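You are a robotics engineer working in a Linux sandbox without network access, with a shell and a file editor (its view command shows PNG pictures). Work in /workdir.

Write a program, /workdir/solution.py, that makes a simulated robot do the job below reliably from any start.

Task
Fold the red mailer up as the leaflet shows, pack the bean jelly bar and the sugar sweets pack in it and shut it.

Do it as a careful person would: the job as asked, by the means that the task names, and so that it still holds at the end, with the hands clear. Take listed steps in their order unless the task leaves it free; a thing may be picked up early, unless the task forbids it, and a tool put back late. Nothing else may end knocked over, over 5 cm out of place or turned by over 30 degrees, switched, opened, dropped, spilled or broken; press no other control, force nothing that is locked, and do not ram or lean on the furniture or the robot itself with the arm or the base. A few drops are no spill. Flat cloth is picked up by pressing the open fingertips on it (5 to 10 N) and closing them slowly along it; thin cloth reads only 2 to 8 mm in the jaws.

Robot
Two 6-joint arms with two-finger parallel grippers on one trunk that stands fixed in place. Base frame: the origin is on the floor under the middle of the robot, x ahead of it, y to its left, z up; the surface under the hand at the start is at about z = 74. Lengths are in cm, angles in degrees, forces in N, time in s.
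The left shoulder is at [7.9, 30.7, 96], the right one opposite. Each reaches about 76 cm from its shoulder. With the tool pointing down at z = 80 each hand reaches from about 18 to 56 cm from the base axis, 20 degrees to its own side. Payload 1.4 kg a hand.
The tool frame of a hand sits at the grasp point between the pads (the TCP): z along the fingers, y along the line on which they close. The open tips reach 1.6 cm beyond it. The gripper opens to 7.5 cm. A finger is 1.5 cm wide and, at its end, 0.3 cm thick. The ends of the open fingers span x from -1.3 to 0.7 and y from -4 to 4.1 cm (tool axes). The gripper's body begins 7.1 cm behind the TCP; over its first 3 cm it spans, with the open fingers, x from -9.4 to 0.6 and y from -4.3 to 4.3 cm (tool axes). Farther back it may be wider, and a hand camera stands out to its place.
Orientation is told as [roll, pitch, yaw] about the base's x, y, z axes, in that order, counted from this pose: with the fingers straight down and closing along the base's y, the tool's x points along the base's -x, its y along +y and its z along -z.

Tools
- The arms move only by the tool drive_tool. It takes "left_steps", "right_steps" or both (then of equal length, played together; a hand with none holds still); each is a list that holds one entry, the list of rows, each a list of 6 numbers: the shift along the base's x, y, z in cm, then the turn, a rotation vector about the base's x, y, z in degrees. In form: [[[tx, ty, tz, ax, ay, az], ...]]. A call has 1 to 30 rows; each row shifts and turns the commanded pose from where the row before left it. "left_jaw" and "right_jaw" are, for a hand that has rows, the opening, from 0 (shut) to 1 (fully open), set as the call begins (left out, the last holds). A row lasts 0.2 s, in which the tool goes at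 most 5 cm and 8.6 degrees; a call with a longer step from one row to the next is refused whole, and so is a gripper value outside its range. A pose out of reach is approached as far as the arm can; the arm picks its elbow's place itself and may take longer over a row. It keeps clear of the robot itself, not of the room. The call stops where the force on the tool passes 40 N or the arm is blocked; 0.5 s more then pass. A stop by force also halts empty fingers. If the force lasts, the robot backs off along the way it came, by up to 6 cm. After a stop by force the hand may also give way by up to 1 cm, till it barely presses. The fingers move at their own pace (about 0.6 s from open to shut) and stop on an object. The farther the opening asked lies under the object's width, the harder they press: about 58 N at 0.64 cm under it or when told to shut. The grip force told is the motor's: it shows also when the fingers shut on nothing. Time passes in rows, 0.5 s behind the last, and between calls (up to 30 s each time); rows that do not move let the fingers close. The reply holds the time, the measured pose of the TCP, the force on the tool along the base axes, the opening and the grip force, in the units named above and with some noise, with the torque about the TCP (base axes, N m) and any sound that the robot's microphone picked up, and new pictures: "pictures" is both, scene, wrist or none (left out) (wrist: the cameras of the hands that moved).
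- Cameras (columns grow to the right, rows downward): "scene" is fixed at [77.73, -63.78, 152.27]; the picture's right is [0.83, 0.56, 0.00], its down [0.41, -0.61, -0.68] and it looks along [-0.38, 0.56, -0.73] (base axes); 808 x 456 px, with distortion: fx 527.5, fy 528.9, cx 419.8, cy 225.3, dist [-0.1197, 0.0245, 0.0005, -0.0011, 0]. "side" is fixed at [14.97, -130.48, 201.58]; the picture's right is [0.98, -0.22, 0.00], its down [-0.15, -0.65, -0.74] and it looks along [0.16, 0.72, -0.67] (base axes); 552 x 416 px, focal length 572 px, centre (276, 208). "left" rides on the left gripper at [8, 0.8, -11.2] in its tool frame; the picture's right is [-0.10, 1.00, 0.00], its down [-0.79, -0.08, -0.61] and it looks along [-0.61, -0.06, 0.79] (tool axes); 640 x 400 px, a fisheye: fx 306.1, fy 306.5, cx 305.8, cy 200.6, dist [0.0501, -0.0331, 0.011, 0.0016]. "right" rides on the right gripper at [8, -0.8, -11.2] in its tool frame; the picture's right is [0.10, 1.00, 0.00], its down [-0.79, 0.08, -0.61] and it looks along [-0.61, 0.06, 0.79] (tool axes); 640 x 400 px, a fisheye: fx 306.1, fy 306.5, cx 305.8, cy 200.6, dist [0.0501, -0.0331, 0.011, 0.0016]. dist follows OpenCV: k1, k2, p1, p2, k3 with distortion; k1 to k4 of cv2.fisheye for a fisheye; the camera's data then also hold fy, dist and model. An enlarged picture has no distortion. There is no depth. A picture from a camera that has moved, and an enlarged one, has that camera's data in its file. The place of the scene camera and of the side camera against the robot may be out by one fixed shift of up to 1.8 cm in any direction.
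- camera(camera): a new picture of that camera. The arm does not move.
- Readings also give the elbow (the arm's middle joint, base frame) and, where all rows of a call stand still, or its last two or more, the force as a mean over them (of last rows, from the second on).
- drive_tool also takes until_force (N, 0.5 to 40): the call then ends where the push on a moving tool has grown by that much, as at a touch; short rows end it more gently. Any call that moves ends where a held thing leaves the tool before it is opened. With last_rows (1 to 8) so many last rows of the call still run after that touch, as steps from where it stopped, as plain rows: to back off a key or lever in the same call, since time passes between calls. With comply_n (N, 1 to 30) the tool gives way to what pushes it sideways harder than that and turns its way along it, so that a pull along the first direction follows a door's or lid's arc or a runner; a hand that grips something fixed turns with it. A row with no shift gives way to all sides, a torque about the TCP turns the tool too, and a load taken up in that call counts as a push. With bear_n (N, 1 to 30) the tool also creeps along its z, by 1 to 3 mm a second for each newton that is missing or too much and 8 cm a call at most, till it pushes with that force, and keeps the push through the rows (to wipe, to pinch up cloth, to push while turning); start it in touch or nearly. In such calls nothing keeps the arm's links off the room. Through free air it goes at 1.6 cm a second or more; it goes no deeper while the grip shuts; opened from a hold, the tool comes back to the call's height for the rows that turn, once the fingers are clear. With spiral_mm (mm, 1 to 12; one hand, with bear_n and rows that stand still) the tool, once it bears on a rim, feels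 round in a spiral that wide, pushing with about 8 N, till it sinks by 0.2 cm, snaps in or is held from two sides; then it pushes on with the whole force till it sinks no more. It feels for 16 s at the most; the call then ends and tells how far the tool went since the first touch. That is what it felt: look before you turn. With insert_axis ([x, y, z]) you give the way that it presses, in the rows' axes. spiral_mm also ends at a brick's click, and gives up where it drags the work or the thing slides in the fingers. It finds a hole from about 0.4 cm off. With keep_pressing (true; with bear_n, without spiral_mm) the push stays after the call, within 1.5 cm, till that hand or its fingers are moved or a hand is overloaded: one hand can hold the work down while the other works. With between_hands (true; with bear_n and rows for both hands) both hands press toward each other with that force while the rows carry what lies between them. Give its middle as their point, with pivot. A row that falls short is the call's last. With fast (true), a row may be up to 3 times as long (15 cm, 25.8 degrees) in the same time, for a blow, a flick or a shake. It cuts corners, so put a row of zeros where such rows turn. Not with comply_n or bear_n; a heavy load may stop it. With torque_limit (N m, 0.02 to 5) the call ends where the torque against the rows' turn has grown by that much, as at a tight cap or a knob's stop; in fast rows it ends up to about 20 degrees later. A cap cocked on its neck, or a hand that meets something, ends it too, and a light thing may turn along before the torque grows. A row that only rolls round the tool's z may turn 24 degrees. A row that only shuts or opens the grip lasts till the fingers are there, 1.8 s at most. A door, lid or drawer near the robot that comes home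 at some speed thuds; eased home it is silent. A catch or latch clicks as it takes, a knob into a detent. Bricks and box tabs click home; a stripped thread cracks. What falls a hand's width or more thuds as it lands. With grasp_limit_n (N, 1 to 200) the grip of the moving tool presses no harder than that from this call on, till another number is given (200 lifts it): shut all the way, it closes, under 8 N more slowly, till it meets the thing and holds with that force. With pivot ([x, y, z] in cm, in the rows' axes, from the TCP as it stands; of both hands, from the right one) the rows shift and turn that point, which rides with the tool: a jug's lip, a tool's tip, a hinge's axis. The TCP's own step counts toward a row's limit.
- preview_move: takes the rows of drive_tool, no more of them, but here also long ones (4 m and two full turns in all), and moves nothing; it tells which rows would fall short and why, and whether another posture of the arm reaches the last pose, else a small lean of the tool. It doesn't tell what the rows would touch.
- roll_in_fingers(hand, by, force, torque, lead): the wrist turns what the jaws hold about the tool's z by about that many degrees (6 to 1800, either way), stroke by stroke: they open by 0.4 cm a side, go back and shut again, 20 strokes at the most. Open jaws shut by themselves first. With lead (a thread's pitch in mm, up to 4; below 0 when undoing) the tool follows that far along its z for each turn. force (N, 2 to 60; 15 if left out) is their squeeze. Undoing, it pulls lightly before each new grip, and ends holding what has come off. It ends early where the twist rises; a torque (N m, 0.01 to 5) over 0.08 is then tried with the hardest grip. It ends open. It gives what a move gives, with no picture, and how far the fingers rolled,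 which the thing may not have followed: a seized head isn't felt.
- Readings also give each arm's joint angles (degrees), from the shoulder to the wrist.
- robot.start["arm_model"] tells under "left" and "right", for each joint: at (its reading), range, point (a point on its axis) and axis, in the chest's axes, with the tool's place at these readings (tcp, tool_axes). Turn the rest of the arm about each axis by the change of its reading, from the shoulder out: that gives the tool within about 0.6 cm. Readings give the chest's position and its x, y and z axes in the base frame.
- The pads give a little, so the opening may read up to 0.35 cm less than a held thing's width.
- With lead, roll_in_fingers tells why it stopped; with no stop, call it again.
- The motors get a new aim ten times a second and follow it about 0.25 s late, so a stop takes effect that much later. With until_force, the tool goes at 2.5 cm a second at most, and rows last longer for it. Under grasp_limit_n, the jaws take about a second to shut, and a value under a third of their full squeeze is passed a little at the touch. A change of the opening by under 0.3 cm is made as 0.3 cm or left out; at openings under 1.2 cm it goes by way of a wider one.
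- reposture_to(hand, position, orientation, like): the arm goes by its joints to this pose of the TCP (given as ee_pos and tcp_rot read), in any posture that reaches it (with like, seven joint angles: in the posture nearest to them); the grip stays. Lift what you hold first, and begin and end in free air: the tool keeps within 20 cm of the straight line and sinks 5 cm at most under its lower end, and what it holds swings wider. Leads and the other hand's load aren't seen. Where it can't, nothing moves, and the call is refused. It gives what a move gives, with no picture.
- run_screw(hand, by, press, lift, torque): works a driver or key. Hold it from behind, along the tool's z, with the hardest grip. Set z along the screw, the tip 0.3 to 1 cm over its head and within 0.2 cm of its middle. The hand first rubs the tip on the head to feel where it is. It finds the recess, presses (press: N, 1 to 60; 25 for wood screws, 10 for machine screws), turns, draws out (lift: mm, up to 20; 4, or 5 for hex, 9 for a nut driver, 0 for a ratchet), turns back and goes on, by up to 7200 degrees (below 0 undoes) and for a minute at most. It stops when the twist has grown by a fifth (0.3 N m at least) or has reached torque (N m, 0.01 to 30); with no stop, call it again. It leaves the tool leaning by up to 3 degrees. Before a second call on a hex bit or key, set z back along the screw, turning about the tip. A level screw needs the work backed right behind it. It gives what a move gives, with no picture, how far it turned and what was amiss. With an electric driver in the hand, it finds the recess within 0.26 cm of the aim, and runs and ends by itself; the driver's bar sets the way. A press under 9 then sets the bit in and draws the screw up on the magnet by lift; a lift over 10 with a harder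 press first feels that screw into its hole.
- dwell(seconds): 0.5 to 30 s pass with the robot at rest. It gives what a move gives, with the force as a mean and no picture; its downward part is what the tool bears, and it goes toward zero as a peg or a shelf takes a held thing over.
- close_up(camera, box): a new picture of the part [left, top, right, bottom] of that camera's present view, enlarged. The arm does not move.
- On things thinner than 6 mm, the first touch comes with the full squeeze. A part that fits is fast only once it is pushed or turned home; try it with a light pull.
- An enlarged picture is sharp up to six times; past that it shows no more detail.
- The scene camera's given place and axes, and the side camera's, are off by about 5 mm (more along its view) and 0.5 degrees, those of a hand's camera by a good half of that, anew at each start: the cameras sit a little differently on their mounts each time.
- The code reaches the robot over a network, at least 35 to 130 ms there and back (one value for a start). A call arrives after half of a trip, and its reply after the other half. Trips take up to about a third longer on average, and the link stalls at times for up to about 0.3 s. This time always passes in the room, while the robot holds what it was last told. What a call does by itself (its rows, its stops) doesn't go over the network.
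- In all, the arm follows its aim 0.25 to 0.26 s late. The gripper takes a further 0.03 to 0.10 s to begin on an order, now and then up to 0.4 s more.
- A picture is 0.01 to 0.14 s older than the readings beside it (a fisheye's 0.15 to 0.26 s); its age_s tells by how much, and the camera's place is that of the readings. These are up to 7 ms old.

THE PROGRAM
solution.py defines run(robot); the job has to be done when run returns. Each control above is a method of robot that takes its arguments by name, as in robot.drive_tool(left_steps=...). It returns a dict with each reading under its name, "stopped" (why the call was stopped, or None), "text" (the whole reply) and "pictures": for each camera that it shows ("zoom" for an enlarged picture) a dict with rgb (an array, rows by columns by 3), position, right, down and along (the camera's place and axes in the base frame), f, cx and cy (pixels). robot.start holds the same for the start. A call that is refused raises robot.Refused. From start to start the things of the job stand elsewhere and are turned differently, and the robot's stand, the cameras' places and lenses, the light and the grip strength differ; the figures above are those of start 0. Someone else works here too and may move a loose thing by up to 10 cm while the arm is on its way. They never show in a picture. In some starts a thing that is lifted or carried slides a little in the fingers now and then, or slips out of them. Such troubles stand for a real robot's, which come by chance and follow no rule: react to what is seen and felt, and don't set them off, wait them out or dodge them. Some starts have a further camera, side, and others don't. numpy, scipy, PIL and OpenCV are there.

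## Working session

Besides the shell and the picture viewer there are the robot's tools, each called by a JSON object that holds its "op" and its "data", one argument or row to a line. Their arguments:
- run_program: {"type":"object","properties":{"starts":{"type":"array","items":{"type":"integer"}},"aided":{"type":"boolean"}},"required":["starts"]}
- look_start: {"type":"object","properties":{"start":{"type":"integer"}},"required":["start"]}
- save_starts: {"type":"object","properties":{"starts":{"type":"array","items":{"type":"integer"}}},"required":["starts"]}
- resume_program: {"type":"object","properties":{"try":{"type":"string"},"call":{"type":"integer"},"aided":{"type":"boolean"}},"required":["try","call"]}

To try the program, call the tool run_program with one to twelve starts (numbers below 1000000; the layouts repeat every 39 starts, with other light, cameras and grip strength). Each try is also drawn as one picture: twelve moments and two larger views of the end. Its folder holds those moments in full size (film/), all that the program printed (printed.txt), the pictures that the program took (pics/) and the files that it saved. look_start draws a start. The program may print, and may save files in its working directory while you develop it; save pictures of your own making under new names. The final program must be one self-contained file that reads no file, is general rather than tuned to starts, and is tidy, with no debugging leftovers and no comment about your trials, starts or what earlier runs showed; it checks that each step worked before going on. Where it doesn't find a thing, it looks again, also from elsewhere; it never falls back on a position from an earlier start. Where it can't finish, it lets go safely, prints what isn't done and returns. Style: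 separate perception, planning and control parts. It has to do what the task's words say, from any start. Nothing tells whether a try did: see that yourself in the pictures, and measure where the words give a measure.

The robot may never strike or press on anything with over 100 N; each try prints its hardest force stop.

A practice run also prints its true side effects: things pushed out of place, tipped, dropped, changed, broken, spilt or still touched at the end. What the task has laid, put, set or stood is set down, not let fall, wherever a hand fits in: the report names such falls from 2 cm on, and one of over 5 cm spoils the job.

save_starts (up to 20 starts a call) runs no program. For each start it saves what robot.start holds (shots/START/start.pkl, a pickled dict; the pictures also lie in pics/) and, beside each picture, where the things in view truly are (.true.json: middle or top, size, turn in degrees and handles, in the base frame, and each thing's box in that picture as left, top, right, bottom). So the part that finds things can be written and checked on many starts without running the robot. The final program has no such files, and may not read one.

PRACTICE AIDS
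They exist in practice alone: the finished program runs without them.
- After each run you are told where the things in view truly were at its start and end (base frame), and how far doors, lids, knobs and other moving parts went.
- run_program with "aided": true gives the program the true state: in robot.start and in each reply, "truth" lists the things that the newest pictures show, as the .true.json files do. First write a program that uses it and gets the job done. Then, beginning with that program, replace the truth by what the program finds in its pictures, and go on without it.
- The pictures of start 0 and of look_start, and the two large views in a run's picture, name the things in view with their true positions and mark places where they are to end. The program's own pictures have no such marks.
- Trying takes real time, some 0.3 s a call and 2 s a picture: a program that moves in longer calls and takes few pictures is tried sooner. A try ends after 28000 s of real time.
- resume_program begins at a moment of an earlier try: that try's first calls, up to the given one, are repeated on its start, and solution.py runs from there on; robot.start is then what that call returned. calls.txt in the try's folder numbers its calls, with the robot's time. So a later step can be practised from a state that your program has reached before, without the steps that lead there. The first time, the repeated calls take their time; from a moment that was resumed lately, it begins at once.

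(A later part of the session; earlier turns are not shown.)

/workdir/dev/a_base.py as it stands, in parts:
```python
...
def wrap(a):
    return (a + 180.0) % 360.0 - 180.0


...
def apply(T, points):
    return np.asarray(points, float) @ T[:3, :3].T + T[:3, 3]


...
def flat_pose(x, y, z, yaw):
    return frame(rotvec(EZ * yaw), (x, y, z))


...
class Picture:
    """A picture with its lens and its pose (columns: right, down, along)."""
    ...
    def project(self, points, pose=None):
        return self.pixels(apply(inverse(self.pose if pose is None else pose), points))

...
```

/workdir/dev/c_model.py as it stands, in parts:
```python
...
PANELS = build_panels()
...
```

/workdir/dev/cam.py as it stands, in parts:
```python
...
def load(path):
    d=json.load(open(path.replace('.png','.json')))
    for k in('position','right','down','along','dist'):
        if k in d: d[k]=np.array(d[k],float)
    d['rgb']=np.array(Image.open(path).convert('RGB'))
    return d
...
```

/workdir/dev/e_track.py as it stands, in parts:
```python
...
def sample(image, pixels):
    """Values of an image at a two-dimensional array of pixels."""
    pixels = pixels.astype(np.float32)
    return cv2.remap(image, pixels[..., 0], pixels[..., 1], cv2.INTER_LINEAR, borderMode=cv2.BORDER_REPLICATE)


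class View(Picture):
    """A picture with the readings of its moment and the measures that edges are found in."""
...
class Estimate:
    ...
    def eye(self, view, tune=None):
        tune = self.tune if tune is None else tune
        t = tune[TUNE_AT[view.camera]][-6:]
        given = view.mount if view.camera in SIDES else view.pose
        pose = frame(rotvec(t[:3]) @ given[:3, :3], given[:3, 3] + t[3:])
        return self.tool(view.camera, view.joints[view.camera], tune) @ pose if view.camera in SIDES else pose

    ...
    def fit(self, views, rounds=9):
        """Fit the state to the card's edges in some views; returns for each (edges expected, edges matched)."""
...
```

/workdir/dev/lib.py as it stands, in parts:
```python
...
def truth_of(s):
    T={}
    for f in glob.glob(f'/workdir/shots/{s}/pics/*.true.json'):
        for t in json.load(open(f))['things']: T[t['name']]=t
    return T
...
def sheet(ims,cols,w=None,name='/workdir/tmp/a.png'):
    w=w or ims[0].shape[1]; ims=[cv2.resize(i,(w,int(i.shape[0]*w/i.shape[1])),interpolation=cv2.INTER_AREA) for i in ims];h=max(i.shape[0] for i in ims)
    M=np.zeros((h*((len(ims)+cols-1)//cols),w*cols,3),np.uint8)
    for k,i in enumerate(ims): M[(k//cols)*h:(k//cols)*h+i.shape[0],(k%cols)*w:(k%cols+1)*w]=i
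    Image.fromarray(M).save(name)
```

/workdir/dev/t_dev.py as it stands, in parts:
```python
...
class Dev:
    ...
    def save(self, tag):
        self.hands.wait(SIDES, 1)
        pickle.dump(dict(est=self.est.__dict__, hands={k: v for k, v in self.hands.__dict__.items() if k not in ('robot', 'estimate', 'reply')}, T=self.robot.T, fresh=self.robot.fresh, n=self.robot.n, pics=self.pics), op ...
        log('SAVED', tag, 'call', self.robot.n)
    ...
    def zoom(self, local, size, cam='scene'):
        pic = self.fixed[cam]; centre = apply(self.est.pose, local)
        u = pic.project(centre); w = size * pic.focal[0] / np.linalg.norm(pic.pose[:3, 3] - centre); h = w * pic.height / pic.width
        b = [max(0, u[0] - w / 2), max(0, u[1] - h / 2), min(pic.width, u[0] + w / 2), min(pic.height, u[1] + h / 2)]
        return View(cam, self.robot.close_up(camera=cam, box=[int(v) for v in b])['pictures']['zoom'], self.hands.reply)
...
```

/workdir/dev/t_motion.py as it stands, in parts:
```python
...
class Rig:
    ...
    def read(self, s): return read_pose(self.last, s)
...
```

```bash
cd /workdir; for r in 036 037 038 048 055 061 062 064 065 067 068 069; do echo "== $r"; grep -v '^    ' runs/${r}_start0/log.txt | cut -c1-150 | awk 'NR<=60' | grep -v '^  \[' | head -28; done 2>/dev/null | head -210
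```

```text
== 036
[64] dragged: [34.2, -10.5, 74.0, 30.7, 0.0] 
[72] held: [34.2, -10.5, 74.0, 30.8, 0.0] 
[78] free: [34.3, -10.5, 75.0, 30.9, 7.8] back=7.6
[83] 120: [42.9, -5.4, 80.0, 30.9, 121.0] front=2.7 back=120.7
[88] deep: [45.7, -3.6, 79.0, 30.9, 160.1] back=137.8 lid=22.0 back_earR=-3.7
[92] deep: [45.8, -3.6, 79.0, 31.0, 161.2] 
[99] free (unseen ['back']): [39.1, -7.7, 80.7, 31.2, 80.4] back=90 back_earR=0.0
SAVED up call 100
floor 80.39 [34.46, -10.54, 74.0, 31.21, 0.0]
[108] deep: [35.5, -1.0, 74.0, -58.4, 0.0] front=147.0 back=43.0 lid=7.8 front_earR=-20.8 front_earL=-20.8
[111] deep: [35.5, -0.9, 74.0, -59.0, 0.0] front=152.0 back=35.4 front_earR=-43.9 front_earL=-43.9
[119] walls (unseen ['front', 'back']): [38.8, -0.6, 73.9, -0.8, 1.9] front=85 front_earR=-23.2 front_earL=-23.2
SAVED walls call 120
[126] before: [38.7, -0.6, 74.0, -0.9, 0.0] front=89.3 back=47.6
[144] front_earL at 158: [38.7, -0.6, 74.0, -0.9, 0.0] front=80.5 front_earL=155.1
[147] front_earL free: [38.7, -0.6, 74.0, -0.9, 0.0] front_earL=81.9
[148] before: [38.7, -0.6, 74.0, -0.9, 0.0] 
[164] back_earL at 158: [39.2, -0.9, 74.0, -3.4, 0.0] back=87.3 back_earL=8.1 wingL=9.0
[167] back_earL free: [38.8, -0.8, 74.0, -1.3, 0.0] back=65.6 wingL=1.4
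[176] before: [38.8, -0.8, 74.0, -1.3, 0.0] lid=2.8
[193] front_earR at 158: [38.8, -0.8, 74.0, -1.2, 0.0] front=79.1 front_earR=163.9
[196] front_earR free: [38.8, -0.8, 74.0, -1.2, 0.0] front_earR=87.6
[197] before: [38.8, -0.8, 74.0, -1.2, 0.0] 
[213] back_earR at 158: [38.8, -0.8, 74.0, -1.2, 0.0] back=53.3 back_earR=152.8
[216] back_earR free: [38.8, -0.8, 74.0, -1.2, 0.0] back_earR=81.1
SAVED ears call 217
gap 0.24
[224] drawn: [38.8, -0.8, 74.0, -1.2, 0.0] front=91.9 front_earR=90.0
== 037
floor 80.39 [34.46, -10.54, 74.0, 31.21, 0.0]
[109] deep: [35.6, -1.0, 74.0, -57.3, 0.0] front=139.9 back=59.2 lid=7.9 front_earR=-6.7 front_earL=-6.7
[114] deep: [35.6, -0.9, 74.0, -57.5, 0.0] front=141.7 back=57.2 front_earR=-11.5 front_earL=-11.5
[122] walls (unseen ['front', 'back']): [38.9, -0.6, 74.0, -0.6, 0.0] front=85 front_earR=-1.0 front_earL=-1.0
SAVED walls call 123
[128] before: [38.9, -0.6, 74.0, -0.7, 0.0] back=61.0
[144] front_earL at 148: [39.0, -0.6, 74.0, -0.8, 0.0] front=76.2 front_earL=145.8
[147] front_earL free: [39.0, -0.6, 74.0, -0.7, 0.0] front_earL=77.0
[148] before: [39.0, -0.6, 74.0, -0.7, 0.0] 
[154] nudged: [39.0, -0.6, 74.0, -0.7, 0.0] back=87.5
[156] free: [38.9, -0.6, 74.0, -0.7, 0.0] back=81.5
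[172] back_earL at 148: [39.0, -0.5, 74.0, -0.7, 0.0] back=70.3 back_earL=143.0
[175] back_earL free: [39.0, -0.5, 74.0, -0.7, 0.0] back_earL=75.7
[184] before: [39.0, -0.5, 74.0, -0.7, 0.0] 
[200] front_earR at 148: [39.0, -0.5, 74.0, -0.6, 0.0] front=73.5 front_earR=154.4
[203] front_earR free: [39.0, -0.5, 74.0, -0.6, 0.0] front_earR=81.9
[204] before: [39.0, -0.5, 74.0, -0.6, 0.0] 
[220] back_earR at 148: [39.0, -0.5, 74.0, -0.6, 0.0] back=65.9 back_earR=145.8
[223] back_earR free: [39.0, -0.5, 74.0, -0.6, 0.0] back_earR=77.0
SAVED ears call 224
gap 0.24
[230] drawn: [39.0, -0.6, 74.0, -0.4, 0.0] front=91.5 front_earR=89.5
[234] free: [39.0, -0.6, 74.0, -0.3, 0.0] front=84.9 front_earR=82.0
[241] lifted: [39.0, -0.6, 74.0, -0.3, 0.0] outerR=9.4 rimR=29.6 innerR=14.7
[243] free: [39.0, -0.6, 74.0, -0.3, 0.0] outerR=0.0 rimR=10.6 innerR=0.5
[246] scooped: [39.0, -0.6, 74.0, -0.4, 0.0] front=82.7 front_earR=86.7 back_earR=82.3 outerR=74.4 rimR=21.8 innerR=7.4
[248] free: [39.0, -0.6, 74.0, -0.4, 0.0] front_earR=82.0 back_earR=77.0 outerR=34.8 rimR=11.7 innerR=1.4
SAVED side call 252
== 038
[230] lifted: [39.0, -0.5, 74.0, -0.6, 0.0] front=73.5 back=65.9 lid=8.5 front_earR=81.9 back_earR=77.0 outerR=10.9 rimR=24.2 innerR=14.6 front_earL=7
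[232] free: [39.0, -0.5, 74.0, -0.6, 0.0] outerR=0.1 rimR=7.2 innerR=0.1
[239] lifted: [39.0, -0.5, 74.0, -0.6, 0.0] outerR=9.7 rimR=38.0 innerR=14.0
[241] free: [39.0, -0.5, 74.0, -0.7, 0.0] outerR=0.0 rimR=15.7 innerR=0.7
[244] scooped: [39.0, -0.5, 74.0, -0.7, 0.0] back_earR=80.3 outerR=70.4 rimR=29.2 innerR=7.4
[246] free: [39.0, -0.5, 74.0, -0.7, 0.0] back_earR=77.0 outerR=32.7 rimR=16.5 innerR=1.4
[252] nudged: [39.0, -0.5, 74.0, -0.8, 0.0] front=92.0 front_earR=88.1 outerR=31.3
[254] free: [39.0, -0.5, 74.0, -0.8, 0.0] front=84.9 front_earR=82.0
[260] nudged: [39.0, -0.5, 74.0, -0.8, 0.0] back=86.0 outerR=27.1 wingR=3.6
[262] free: [39.0, -0.5, 74.0, -0.7, 0.0] back=82.3 wingR=1.3
SAVED upright call 263
[269] raised: [39.0, -0.5, 74.0, -0.7, 0.0] front=82.6 back=77.3 front_earR=89.4 back_earR=89.3 outerR=88.8 rimR=23.8 innerR=4.4
[271] roll 40 7.5: [39.0, -0.5, 74.0, -0.7, 0.0] back_earR=92.6 outerR=90.4 rimR=32.7 innerR=9.0
[273] roll 56 5.8: [39.0, -0.5, 74.0, -0.7, 0.0] front_earR=101.4 back_earR=96.4 rimR=43.3 innerR=11.9
[275] roll 72 6.2: [39.0, -0.5, 74.0, -0.7, 0.0] front_earR=105.2 back_earR=99.1 outerR=92.1 rimR=53.5
[277] roll 88 6.0: [39.0, -0.5, 74.0, -0.7, 0.0] front_earR=110.6 back_earR=102.1 rimR=62.7 innerR=19.0
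[279] roll 104 5.5: [39.0, -0.5, 74.0, -0.7, 0.0] front_earR=106.1 back_earR=100.0 rimR=55.2 innerR=44.4
[281] roll 120 4.7: [39.0, -0.5, 74.0, -0.7, 0.0] back=78.7 front_earR=93.6 back_earR=94.3 rimR=46.9 innerR=77.2
[283] roll 135 3.9: [39.0, -0.5, 74.0, -0.7, 0.0] rimR=43.7 innerR=92.9
[285] roll 150 3.1: [39.0, -0.5, 74.0, -0.7, 0.0] front_earR=90.3 back_earR=91.7 outerR=90.3 rimR=42.0 innerR=103.9
[287] roll 165 2.0: [39.0, -0.5, 74.0, -0.7, 0.0] back=80.2 back_earR=90.0 innerR=109.6
[289] roll 182 0.8: [39.0, -0.5, 74.0, -0.7, 0.0] rimR=46.8 innerR=114.5
[291] hard: [39.0, -0.5, 74.0, -0.7, 0.0] back=82.1 rimR=55.5 innerR=123.4
SAVED squeezedR call 292
[299] free (unseen ['rimR', 'innerR']): [39.0, -0.5, 74.0, -0.7, 0.0] front_earR=82.0 back_earR=81.2 outerR=51.7
== 048
[269] over ears: [39.0, -0.5, 74.0, -0.6, 0.0] front=84.9 back=82.1 lid=9.4 front_earR=82.0 back_earR=77.0 outerR=27.1 rimR=16.4 front_earL=76.9 back_
touch [[-10.68, 1.06, 0.21], [0.63, 2.0, -6.47]]
up 0.58 [[-10.76, 0.85, 0.76], [-0.1, -0.53, 0.93]]
[275] gripped: [39.5, -0.7, 74.0, 2.5, 0.0] front_earL=85.8 back_earL=86.9
   0.24 [[-10.68, 0.81, 0.77], [-0.32, -0.81, 1.38]]
[277] clamped: [40.0, -0.9, 74.0, 2.3, 0.0] back=86.5
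   0.24 [[-10.65, 0.54, -0.24], [-0.15, 0.67, -21.07]]
SAVED clamped call 278
[284] raised: [39.9, -0.9, 74.0, 2.2, 0.0] front_earR=88.9 back_earR=89.1 outerR=86.1 rimR=23.2 innerR=4.0
[286] slid: [39.9, -0.9, 74.0, 2.2, 0.0] 
SAVED slidR call 287
[289] roll 45 12 7.5 e=0.0 dx=0.00: [39.9, -0.9, 74.0, 2.2, 0.0] outerR=90.4 rimR=44.4 innerR=9.4
[291] roll 65 14 7.5 e=-0.3 dx=0.27: [39.9, -0.9, 74.0, 2.2, 0.0] rimR=66.6 innerR=12.2
[293] roll 85 15 5.5 e=-0.4 dx=0.46: [39.9, -0.9, 74.0, 2.3, 0.0] rimR=93.9 innerR=8.1
[295] roll 95 20 3.5 e=0.0 dx=0.64: [40.0, -0.9, 74.0, 2.6, 0.0] outerR=88.5 rimR=96.2
[297] roll 95 40 2.3 e=1.9 dx=0.44: [40.0, -0.9, 74.0, 2.6, 0.0] front_earR=91.0 outerR=90.4 rimR=98.6 innerR=9.9
[299] roll 92 60 1.9 e=5.1 dx=0.44: [40.0, -0.9, 74.0, 2.7, 0.0] innerR=14.0
[301] roll 90 78 1.3 e=6.0 dx=0.44: [40.0, -0.9, 74.0, 2.7, 0.0] innerR=31.2
[303] roll 90 90 0.9 e=6.0 dx=0.44: [40.0, -0.9, 74.0, 2.7, 0.0] innerR=58.3
SAVED closedR call 304
[306] hard: [40.0, -0.9, 74.0, 2.7, 0.0] innerR=60.9
[309] deeper: [40.0, -0.9, 74.0, 2.7, 0.0] innerR=49.1
[311] hard: [40.0, -0.9, 74.0, 2.8, 0.0] rimR=94.4 innerR=66.3
SAVED squeezedR call 312
[314] open: [40.0, -0.9, 74.0, 2.8, 0.0] front_earR=89.5 outerR=88.9 rimR=80.1 innerR=45.8
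[320] free (unseen ['outerR', 'rimR', 'innerR']): [39.8, -0.9, 74.0, 1.8, 0.0] tuck=1.5 front_earR=84.0 back_earR=84.5
SAVED sideR call 321
== 055
[284] raised: [39.9, -0.9, 74.0, 2.2, 0.0] front=84.1 back=86.5 lid=9.4 front_earR=88.8 back_earR=89.1 outerR=85.5 rimR=23.1 innerR=3.9 front_earL=86.
[286] level: [39.9, -0.9, 74.0, 2.2, 0.0] outerR=90.4 rimR=70.8 innerR=17.7
[288] down: [39.9, -0.9, 74.0, 2.2, 0.0] front_earR=91.6 rimR=89.8
[290] backed: [39.9, -0.9, 74.0, 2.2, 0.0] front=86.3 rimR=98.8 innerR=20.2
[292] deep 3.5: [39.9, -0.9, 74.0, 2.2, 0.0] innerR=43.9
[294] deep 1.5: [39.9, -0.9, 74.0, 2.2, 0.0] innerR=54.6
[296] deep 0.55: [39.9, -0.9, 74.0, 2.2, 0.0] front_earR=89.8 innerR=57.6
[298] squeeze: [39.9, -0.8, 74.0, 2.3, 0.0] rimR=70.0 innerR=110.1
[300] centred: [39.9, -0.8, 74.0, 2.3, 0.0] 
[305] seat 16: [39.9, -0.8, 74.0, 2.3, 0.0] rimR=80.8 innerR=99.5
[313] press 14: [39.9, -0.8, 74.0, 2.3, 0.0] rimR=94.0 innerR=86.4
[315] off: [39.9, -0.8, 74.0, 2.3, 0.0] 
[320] holding: [39.9, -0.8, 74.0, 2.3, 0.0] 
[327] released (unseen ['back']): [39.9, -0.8, 74.0, 2.4, 0.0] front_earL=77.0 back_earL=75.8
SAVED first call 328
[335] lifted: [40.0, -0.8, 74.0, 2.2, 0.0] rimL=3.8 innerL=-1.6 wingL=-1.5
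[337] free: [40.0, -0.8, 74.0, 2.2, 0.0] 
[345] lifted: [40.0, -0.8, 74.0, 2.2, 0.0] outerL=11.6 rimL=39.4 innerL=14.2
[347] free: [40.0, -0.8, 74.0, 2.2, 0.0] front=87.7 outerL=-0.2 rimL=16.5 innerL=0.7
[353] scooped (unseen ['outerL', 'rimL', 'innerL']): [40.0, -0.9, 74.0, 2.0, 0.0] lid=7.0
[358] free (unseen ['outerL']): [40.0, -0.9, 74.0, 2.1, 0.0] outerL=38 rimL=22.6 innerL=-1.0
SAVED upL call 359
[365] raised: [40.1, -0.8, 74.0, 2.2, 0.0] outerL=19.1 rimL=84.4 innerL=10.5
[367] level: [40.1, -0.8, 74.0, 2.3, 0.0] outerL=13.2 rimL=71.1 innerL=6.0
[369] down: [40.1, -0.8, 74.0, 2.3, 0.0] rimL=93.1 innerL=8.9
[371] backed: [40.1, -0.9, 74.0, 2.2, 0.0] rimL=116.5
[373] deep 3.5: [40.1, -0.9, 74.0, 2.2, 0.0] front_earL=85.5 back_earL=85.5 outerL=2.1 rimL=139.1
[375] deep 1.5: [40.0, -0.9, 74.0, 2.2, 0.0] front_earL=91.0 back_earL=91.0 outerL=-0.0 rimL=150.3 innerL=6.5
== 061
catch [[-23.73, -0.67, -0.13], [8.33, -0.25, -9.2]]
[346] lifted: [40.0, -0.9, 74.0, 2.3, 0.0] front=87.7 back=87.6 lid=9.0 front_earR=89.6 back_earR=89.6 outerR=89.6 rimR=91.6 innerR=87.7 front_earL=77
[348] curled: [40.0, -0.9, 74.0, 2.3, 0.0] outerL=0.0 innerL=-1.5
[353] free: [40.0, -0.9, 74.0, 2.3, 0.0] 
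[355] under: [40.0, -0.9, 74.0, 2.3, 0.0] outerL=6.1 rimL=22.1 innerL=3.7
[357] scooped: [39.9, -0.9, 74.0, 2.4, 0.0] front_earL=88.1 back_earL=88.1 outerL=76.5
[359] free: [40.0, -0.9, 74.0, 2.3, 0.0] front_earL=82.0 outerL=34.9 rimL=16.4 innerL=1.4
SAVED upL call 360
[366] raised: [40.9, -1.8, 74.0, -1.6, 0.0] front_earL=86.6 outerL=61.3 rimL=14.8
[368] level: [41.0, -1.8, 74.0, -1.7, 0.0] front_earL=90.0 back_earL=90.0 outerL=90.4 rimL=74.3 innerL=7.7
[370] down: [41.0, -1.8, 74.0, -1.7, 0.0] rimL=99.4
[372] backed: [40.9, -1.8, 74.0, -1.8, 0.0] innerL=13.2
[374] deep 3.5: [40.9, -1.8, 74.0, -1.8, 0.0] innerL=41.1
[376] deep 1.5: [40.9, -1.8, 74.0, -1.8, 0.0] innerL=53.4
[378] deep 0.55: [40.9, -1.8, 74.0, -1.8, 0.0] innerL=56.8
[380] squeeze: [40.9, -1.8, 74.0, -1.8, 0.0] rimL=72.6 innerL=99.3
[382] centred: [40.9, -1.8, 74.0, -1.8, 0.0] innerL=108.1
SAVED closedL call 383
[389] seat 16: [41.0, -1.8, 74.0, -1.8, 0.0] rimL=80.7 innerL=99.6
[396] seat 20: [41.0, -1.8, 74.0, -1.7, 0.0] front=89.2 back=89.1 lid=7.0
== 062
[386] left alone: [41.3, -1.7, 74.0, -0.4, 0.0] front=87.7 back=87.7 lid=7.8 front_earR=89.6 back_earR=89.6 outerR=89.6 rimR=91.6 innerR=87.8 front_ea
[392] seat 16: [41.2, -1.8, 74.0, -0.7, 0.0] rimL=80.6 innerL=99.7
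[400] press 14: [41.3, -1.6, 74.0, -1.6, 0.0] front=89.2 back=89.2 rimL=88.1 innerL=91.2
[402] off: [41.4, -1.7, 74.0, -1.8, 0.0] 
[408] tray: [41.6, -1.6, 74.0, -2.8, 0.0] 
[409] tray: [41.6, -1.6, 74.0, -2.8, 0.0] 
SAVED tray call 410
== 064
lean 0
sugar sweets pack gap 5.16 4.4
[455] over: [41.2, -1.7, 74.0, -3.8, 0.0] front=89.0 back=89.2 lid=6.7 front_earR=89.6 back_earR=89.6 outerR=89.6 rimR=91.5 innerR=87.8 front_earL=89.
[460] packed: [41.1, -1.7, 74.0, -3.6, 0.0] 
SAVED packed call 461
[462] lid: [41.1, -1.7, 74.0, -3.6, 0.0] 
tuck gap 0.19
[469] hold: [41.0, -1.7, 74.0, -3.2, 0.0] lid=10.4 tuck=-6.2
[479] wingR at 45: [41.0, -1.6, 74.0, -3.6, 0.0] back=91.0 lid=13.0 tuck=-13.1 wingR=48.8
[485] wingR at 95: [41.0, -1.6, 74.0, -3.6, 0.0] wingR=102.8
[491] wingR at 140: [41.0, -1.6, 74.0, -3.6, 0.0] wingR=141.7
[496] wingR at 170: [41.0, -1.6, 74.0, -3.6, 0.0] back=89.6 tuck=-9.0 wingR=172.0
[499] held: [41.3, -1.6, 74.0, -3.3, 0.0] 
[503] wingR free: [41.3, -1.6, 74.0, -3.3, 0.0] wingR=103.4
[508] one: [41.2, -1.7, 74.0, -2.9, 0.0] lid=8.0 tuck=-1.3
SAVED wingR call 509
== 065
tuck gap 0.19
[516] hold: [41.2, -1.6, 74.0, -3.2, 0.0] front=89.4 back=89.2 lid=7.6 front_earR=89.6 back_earR=89.6 outerR=89.6 rimR=91.5 innerR=87.9 wingR=103.4 fr
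[526] wingL at 45: [41.2, -1.6, 74.0, -2.9, 0.0] lid=9.8 tuck=-5.8 wingL=40.4
[532] wingL at 95: [41.2, -1.6, 74.0, -2.9, 0.0] wingL=102.4
[538] wingL at 140: [41.2, -1.6, 74.0, -2.9, 0.0] tuck=-4.3 wingL=140.5
[543] wingL at 166: [41.2, -1.6, 74.2, -2.9, 1.7] tuck=-2.2 wingL=166.4
[544] held: [41.2, -1.6, 74.2, -2.9, 1.7] 
[548] wingL free: [41.2, -1.6, 74.0, -2.9, 0.0] wingL=90.7
SAVED wingL call 549
[551] tuck bent: [44.1, -2.0, 74.0, -2.2, 0.0] lid=15.6 tuck=67.1
[557] tuck free: [43.3, -1.9, 74.0, -3.4, 0.0] lid=10.1 tuck=35.0
SAVED tucked call 558
[564] lid 13.1: [43.3, -1.9, 74.0, -3.4, 0.0] back=91.2 lid=19.8
[566] lid 25: [43.3, -1.9, 74.0, -3.4, 0.0] lid=38.7
[568] lid 45: [43.3, -1.9, 74.0, -3.4, 0.0] lid=54.8
[570] lid 62: [43.3, -1.9, 74.0, -3.4, 0.0] lid=69.3
[572] lid 80: [43.3, -1.9, 74.0, -3.4, 0.0] lid=86.0
[576] lid free: [43.3, -1.9, 74.0, -3.4, 0.0] lid=47.0
SAVED ajar call 577
== 067
[551] turned: [38.7, -2.5, 74.0, 28.7, 0.0] front=89.5 back=90.0 lid=8.9 tuck=4.3 front_earR=89.6 back_earR=89.6 outerR=89.6 rimR=91.4 innerR=87.9 win
[553] tuck bent: [39.8, -2.1, 74.0, 29.7, 0.0] lid=18.8 tuck=58.5
```

```bash
cd /workdir; cat > tmp/m1.py <<'E'
import sys,glob
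from PIL import Image,ImageDraw
fs=[]
for r,k in (('036',2),('036',6),('037',2),('037',12),('038',3),('038',9),('048',0),('055',1),('061',2),('064',2),('065',6),('067',3)):
    g=sorted(glob.glob(f'runs/{r}_start0/pics/*zoom.png'));fs.append(g[min(k,len(g)-1)])
w=520;ims=[Image.open(f).convert('RGB') for f in fs];print([i.size for i in ims]);h=int(ims[0].height*w/ims[0].width);c=3
M=Image.new('RGB',(c*w,h*4))
for k,(f,i) in enumerate(zip(fs,ims)):
    i=i.resize((w,int(i.height*w/i.width)),Image.LANCZOS);d=ImageDraw.Draw(i);d.text((2,1),f[5:8]+f[-13:-9],fill='blue');M.paste(i,((k%c)*w,(k//c)*h))
M.save('tmp/a.png')
E
python3 tmp/m1.py; for r in runs/0[3-6]*; do echo -n "$(basename $r | cut -c1-3):$(ls $r/pics | grep -c 'left.png')/$(ls $r/pics | grep -c 'right.png')/$(ls $r/pics | grep -c 'zoom.png') "; done
```

```text
[(808, 455), (808, 455), (808, 455), (808, 455), (808, 455), (808, 455), (808, 455), (808, 455), (552, 416), (808, 455), (808, 455), (808, 455)]
030:0/0/13 031:0/0/6 032:0/0/10 033:0/0/15 034:0/0/24 035:0/0/25 036:2/2/32 037:1/1/29 038:1/1/23 039:1/1/10 040:0/0/13 041:0/0/14 042:0/0/7 043:0/0/13 044:0/0/8 045:0/0/8 046:1/1/12 047:1/1/12 048:1/1/18 049:1/1/15 050:1/1/9 051:1/1/9 052:0/2/2 053:0/0/14 054:3/3/26 055:3/3/31 056:0/0/4 057:2/2/5 058:2/2/7 059:0/0/8 060:0/0/2 061:0/0/17 062:1/1/6 063:0/0/13 064:0/0/11 065:0/0/15 066:0/0/17 067:0/0/26 068:2/1/14 069:1/1/7 
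```

View /workdir/tmp/a.png

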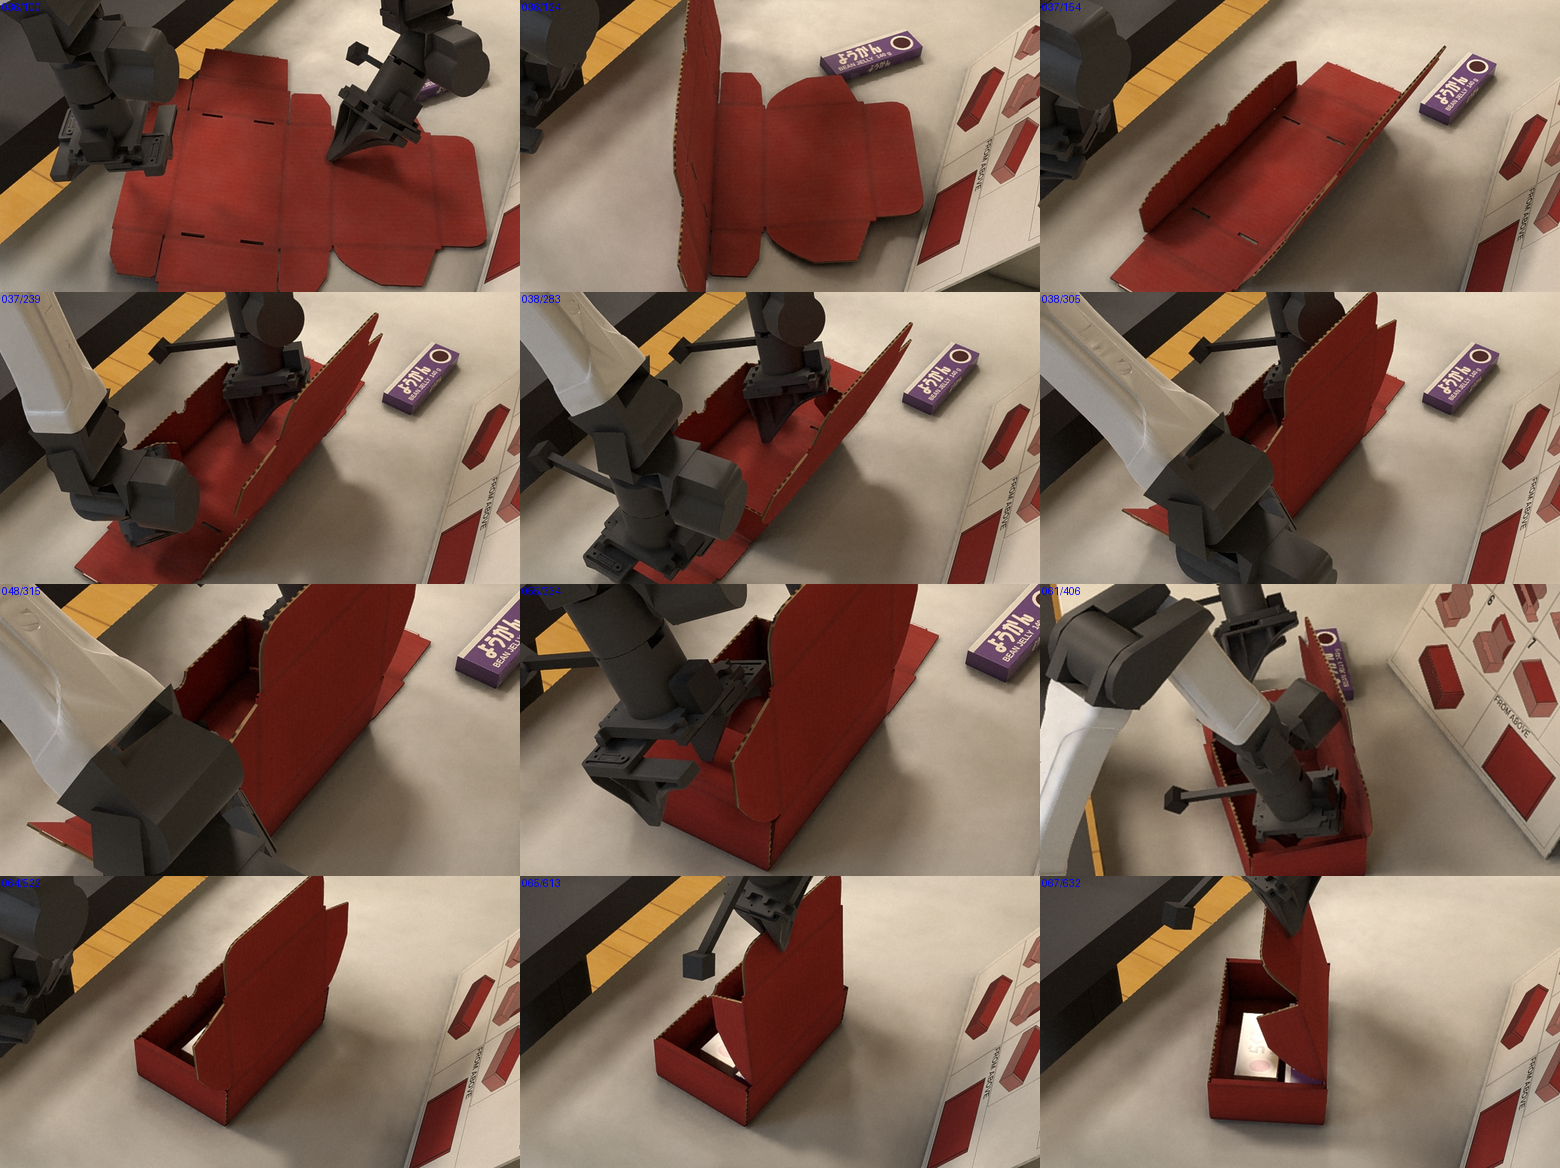

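```bash
cd /workdir; cat > tmp/i1.py <<'E'
exec(open('/workdir/dev/lib.py').read())
ims=[]
for s in (0,3,5,8,11,12,14,17,21,25,28,32,35,38):
    S=pickle.load(open(f'shots/{s}/start.pkl','rb'));T=truth_of(s)
    for n,h in (('bean jelly bar','left'),('sugar sweets pack','right')):
        t=T[n];I=flat_pose(*t['centre'][:2],75.85,t['yaw']);g=np.stack(np.meshgrid(np.arange(-13,13,.1),np.arange(9,-9,-.1)),-1);P=apply(I,np.dstack([g,0*g[...,:1]]))
        for c in (h,'scene'):
            p=Picture(S['pictures'][c]);ims.append(sample(p.rgb,p.project(P)))
sheet(ims,8,195)
for s in range(39):
    T=truth_of(s);m=T['red mailer'];P=flat_pose(*m['centre'][:2],74,m['yaw']);O=np.vstack([apply(P,np.c_[p.outline,0*p.outline[:,0]]) for p in PANELS.values()])
    near=O[np.abs(O[:,1])<15]
    print(s,np.round([*m['centre'][:2],wrap(m['yaw']+90)]).astype(int),'x',round(O[:,0].min()),round(near[:,0].min()),round(O[:,0].max()),*[np.round([*T[n]['centre'][:2],T[n]['yaw']]).astype(int) for n in ('bean jelly bar','sugar sweets pack')],sep=' ',end=' | ' if s%2==0 else '\n')
E
python3 tmp/i1.py | sed 's/  */ /g'
```

```text
0 [ 34 -12 10] x 19 19 66 [49 19 72] [ 55 -33 94] | 1 [ 38 13 -49] x 16 16 65 [ 28 40 104] [ 41 -32 -41]
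2 [ 36 10 -37] x 17 17 66 [ 52 41 -161] [ 34 -24 -46] | 3 [ 42 0 -28] x 24 24 73 [ 59 24 141] [ 44 -33 -173]
4 [43 4 1] x 29 29 74 [ 62 32 159] [ 58 -28 -153] | 5 [ 48 -7 163] x 16 16 64 [ 62 37 104] [ 59 -40 -85]
6 [ 47 15 -56] x 23 23 72 [ 57 40 151] [ 41 -30 99] | 7 [ 44 -16 -34] x 26 33 75 [ 40 14 -105] [ 50 -48 144]
8 [ 41 -12 -12] x 26 28 74 [ 53 21 106] [ 53 -49 80] | 9 [ 39 -15 25] x 21 21 71 [ 49 29 -178] [ 39 -44 -160]
10 [ 44 -3 -65] x 20 20 69 [60 34 18] [ 51 -48 -141] | 11 [39 -8 -3] x 25 26 71 [ 48 24 -112] [ 50 -50 -12]
12 [44 -1 4] x 30 30 76 [ 51 24 130] [ 42 -34 109] | 13 [ 36 11 -114] x 11 12 60 [39 47 43] [ 47 -32 57]
14 [31 -3 24] x 13 13 63 [ 55 23 -47] [ 29 -35 41] | 15 [37 -4 89] x 13 13 61 [ 41 40 106] [ 53 -25 88]
16 [39 -3 35] x 20 20 69 [ 66 22 -22] [ 45 -32 -176] | 17 [ 30 -13 -20] x 14 18 63 [ 39 30 108] [ 38 -57 141]
18 [40 5 27] x 22 22 72 [ 50 46 -165] [ 57 -26 140] | 19 [ 43 -2 153] x 11 11 60 [29 32 9] [ 30 -48 -51]
20 [ 38 -5 -25] x 20 20 70 [ 56 30 -80] [ 62 -44 -116] | 21 [ 43 -3 -40] x 23 24 72 [ 60 29 160] [ 52 -39 103]
22 [40 -4 26] x 23 23 72 [ 57 26 -178] [ 40 -37 118] | 23 [ 26 15 -15] x 10 10 59 [ 46 39 -156] [ 25 -37 164]
24 [ 48 -15 -179] x 16 16 61 [ 45 29 -28] [ 50 -47 41] | 25 [ 45 25 -116] x 21 21 70 [48 47 -2] [ 60 -8 -169]
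26 [ 47 1 171] x 15 15 62 [68 28 81] [ 61 -32 -103] | 27 [47 -3 38] x 27 27 77 [ 56 26 -165] [ 55 -32 130]
28 [ 35 6 -44] x 14 14 63 [ 45 32 157] [ 54 -31 11] | 29 [ 43 -20 27] x 25 25 74 [ 53 20 -139] [ 58 -50 125]
30 [ 43 0 -40] x 23 23 73 [ 55 36 -27] [ 50 -35 91] | 31 [ 38 -9 115] x 13 13 62 [ 36 36 -13] [ 56 -36 -120]
32 [32 8 38] x 13 13 62 [ 57 38 -135] [ 45 -33 138] | 33 [ 45 -7 158] x 13 13 62 [30 30 -1] [ 48 -36 96]
34 [42 1 8] x 28 28 74 [ 72 28 -64] [ 62 -22 -139] | 35 [ 36 -2 -21] x 19 19 68 [ 44 28 115] [ 55 -36 -159]
36 [ 33 -8 -29] x 16 16 65 [ 40 32 -68] [ 55 -39 -71] | 37 [ 40 -15 32] x 22 22 71 [51 23 21] [ 54 -53 -4]
38 [43 6 -9] x 29 29 76 [61 27 78] [ 47 -25 -170] | 
```

View /workdir/tmp/a.png

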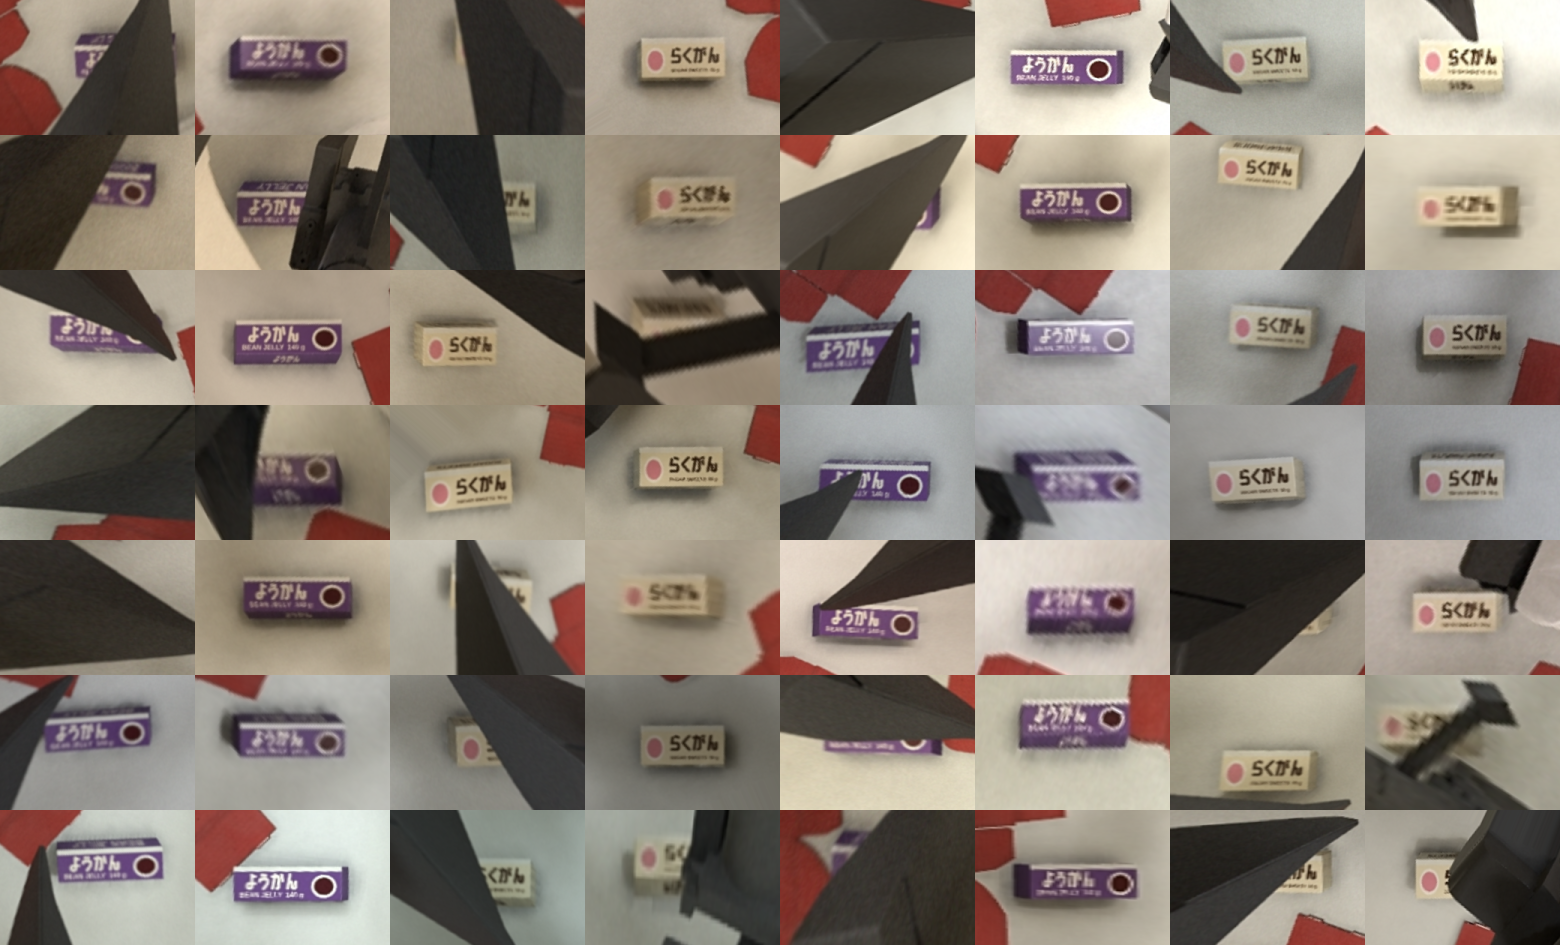

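```bash
cd /workdir; df -h . | tail -1; mkdir -p old; cp -r dev old/dev1; cat > tmp/i2.py <<'E'
exec(open('/workdir/dev/lib.py').read())
acc={}
for s in range(39):
    S=pickle.load(open(f'shots/{s}/start.pkl','rb'));T=truth_of(s);m=T['red mailer'];e=Estimate();e.pose=flat_pose(*m['centre'][:2],74,m['yaw'])
    V=[View(c,S['pictures'][c],S) for c in ('scene','side')];e.fit(V);e.fit(V)
    for n in ('bean jelly bar','sugar sweets pack'):
        t=T[n];I=flat_pose(*t['centre'][:2],74+t['size'][2],t['yaw']);g=np.stack(np.meshgrid(np.arange(-9,9,.025),np.arange(4.5,-4.5,-.025)),-1);P=apply(I,np.dstack([g,0*g[...,:1]]))
        v=V[0];im=sample(v.rgb,v.project(P,e.eye(v))).astype(float);acc.setdefault(n,[]).append(im/np.median(im[np.r_[0:20,340:360]].reshape(-1,3),0)*200)
ims=[]
for n in acc:
    M=np.clip(np.median(acc[n],0),0,255).astype(np.uint8)
    pts={'bean jelly bar':[(0,-2),(4.5,-.2),(0,2),(-2,.4),(-2,-1.3),(6,-.2)],'sugar sweets pack':[(0,-2.2),(-3.5,0),(1.5,.6),(1.5,-1.4)]}[n]
    print(n,[M[int((4.5-y)*40)-5:int((4.5-y)*40)+5,int((x+9)*40)-5:int((x+9)*40)+5].mean((0,1)).astype(int) for x,y in pts])
    for x in range(-8,9): cv2.line(M,((x+9)*40,0),((x+9)*40,12+10*(x%2==0)),(0,0,255))
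    for y in range(-4,5): cv2.line(M,(0,int((4.5-y)*40)),(12+10*(y%2==0),int((4.5-y)*40)),(0,0,255))
    ims.append(M)
sheet(ims,2)
E
python3 tmp/i2.py; cat runs/0[3-6]*/log.txt | grep '^  \[' | sed 's/^  \[[0-9]*\] //; s/[0-9.-]\+/#/g' | cut -c1-170 | sort | uniq -c | sort -rn | head -20
```

```text
/dev/vda        252G  2.7G   79G   4% /
bean jelly bar [array([114,  88, 133]), array([76, 33, 35]), array([218, 214, 221]), array([194, 179, 200]), array([148, 122, 163]), array([166, 151, 161])]
sugar sweets pack [array([223, 215, 195]), array([221, 145, 161]), array([143, 129, 110]), array([188, 173, 150])]
     59 stops so far: #, the hardest at # N
     18 stops so far: #
     15 the right forearm leant on something, up to # N
     12 right hand out of reach, approached as far as the arm can: row # (row #: joint # at its end (# is at the shoulder); short by # cm and # degrees)
     11 right hand out of reach, approached as far as the arm can: row # (row #: the arm would meet the other arm; short by # cm and # degrees)
      7 stopped in row # (right hand): the arm was blocked; the commanded pose is now the measured one
      5 heard: click, click
      3 stopped in row # (left hand): the force on the tool passed its limit at # N (the readings are from after the stop); the commanded pose is now the measured one
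      2 the left forearm leant on something, up to # N
      2 stopped in row # (right hand): the held thing left the tool; the commanded pose is now the measured one
      2 stopped in row # (right hand): the arm was blocked (hand on something outside); the commanded pose is now the measured one
      1 stopped in row # (right hand): the force on the tool passed its limit at # N (the readings are from after the stop); the commanded pose is now the measured one
```

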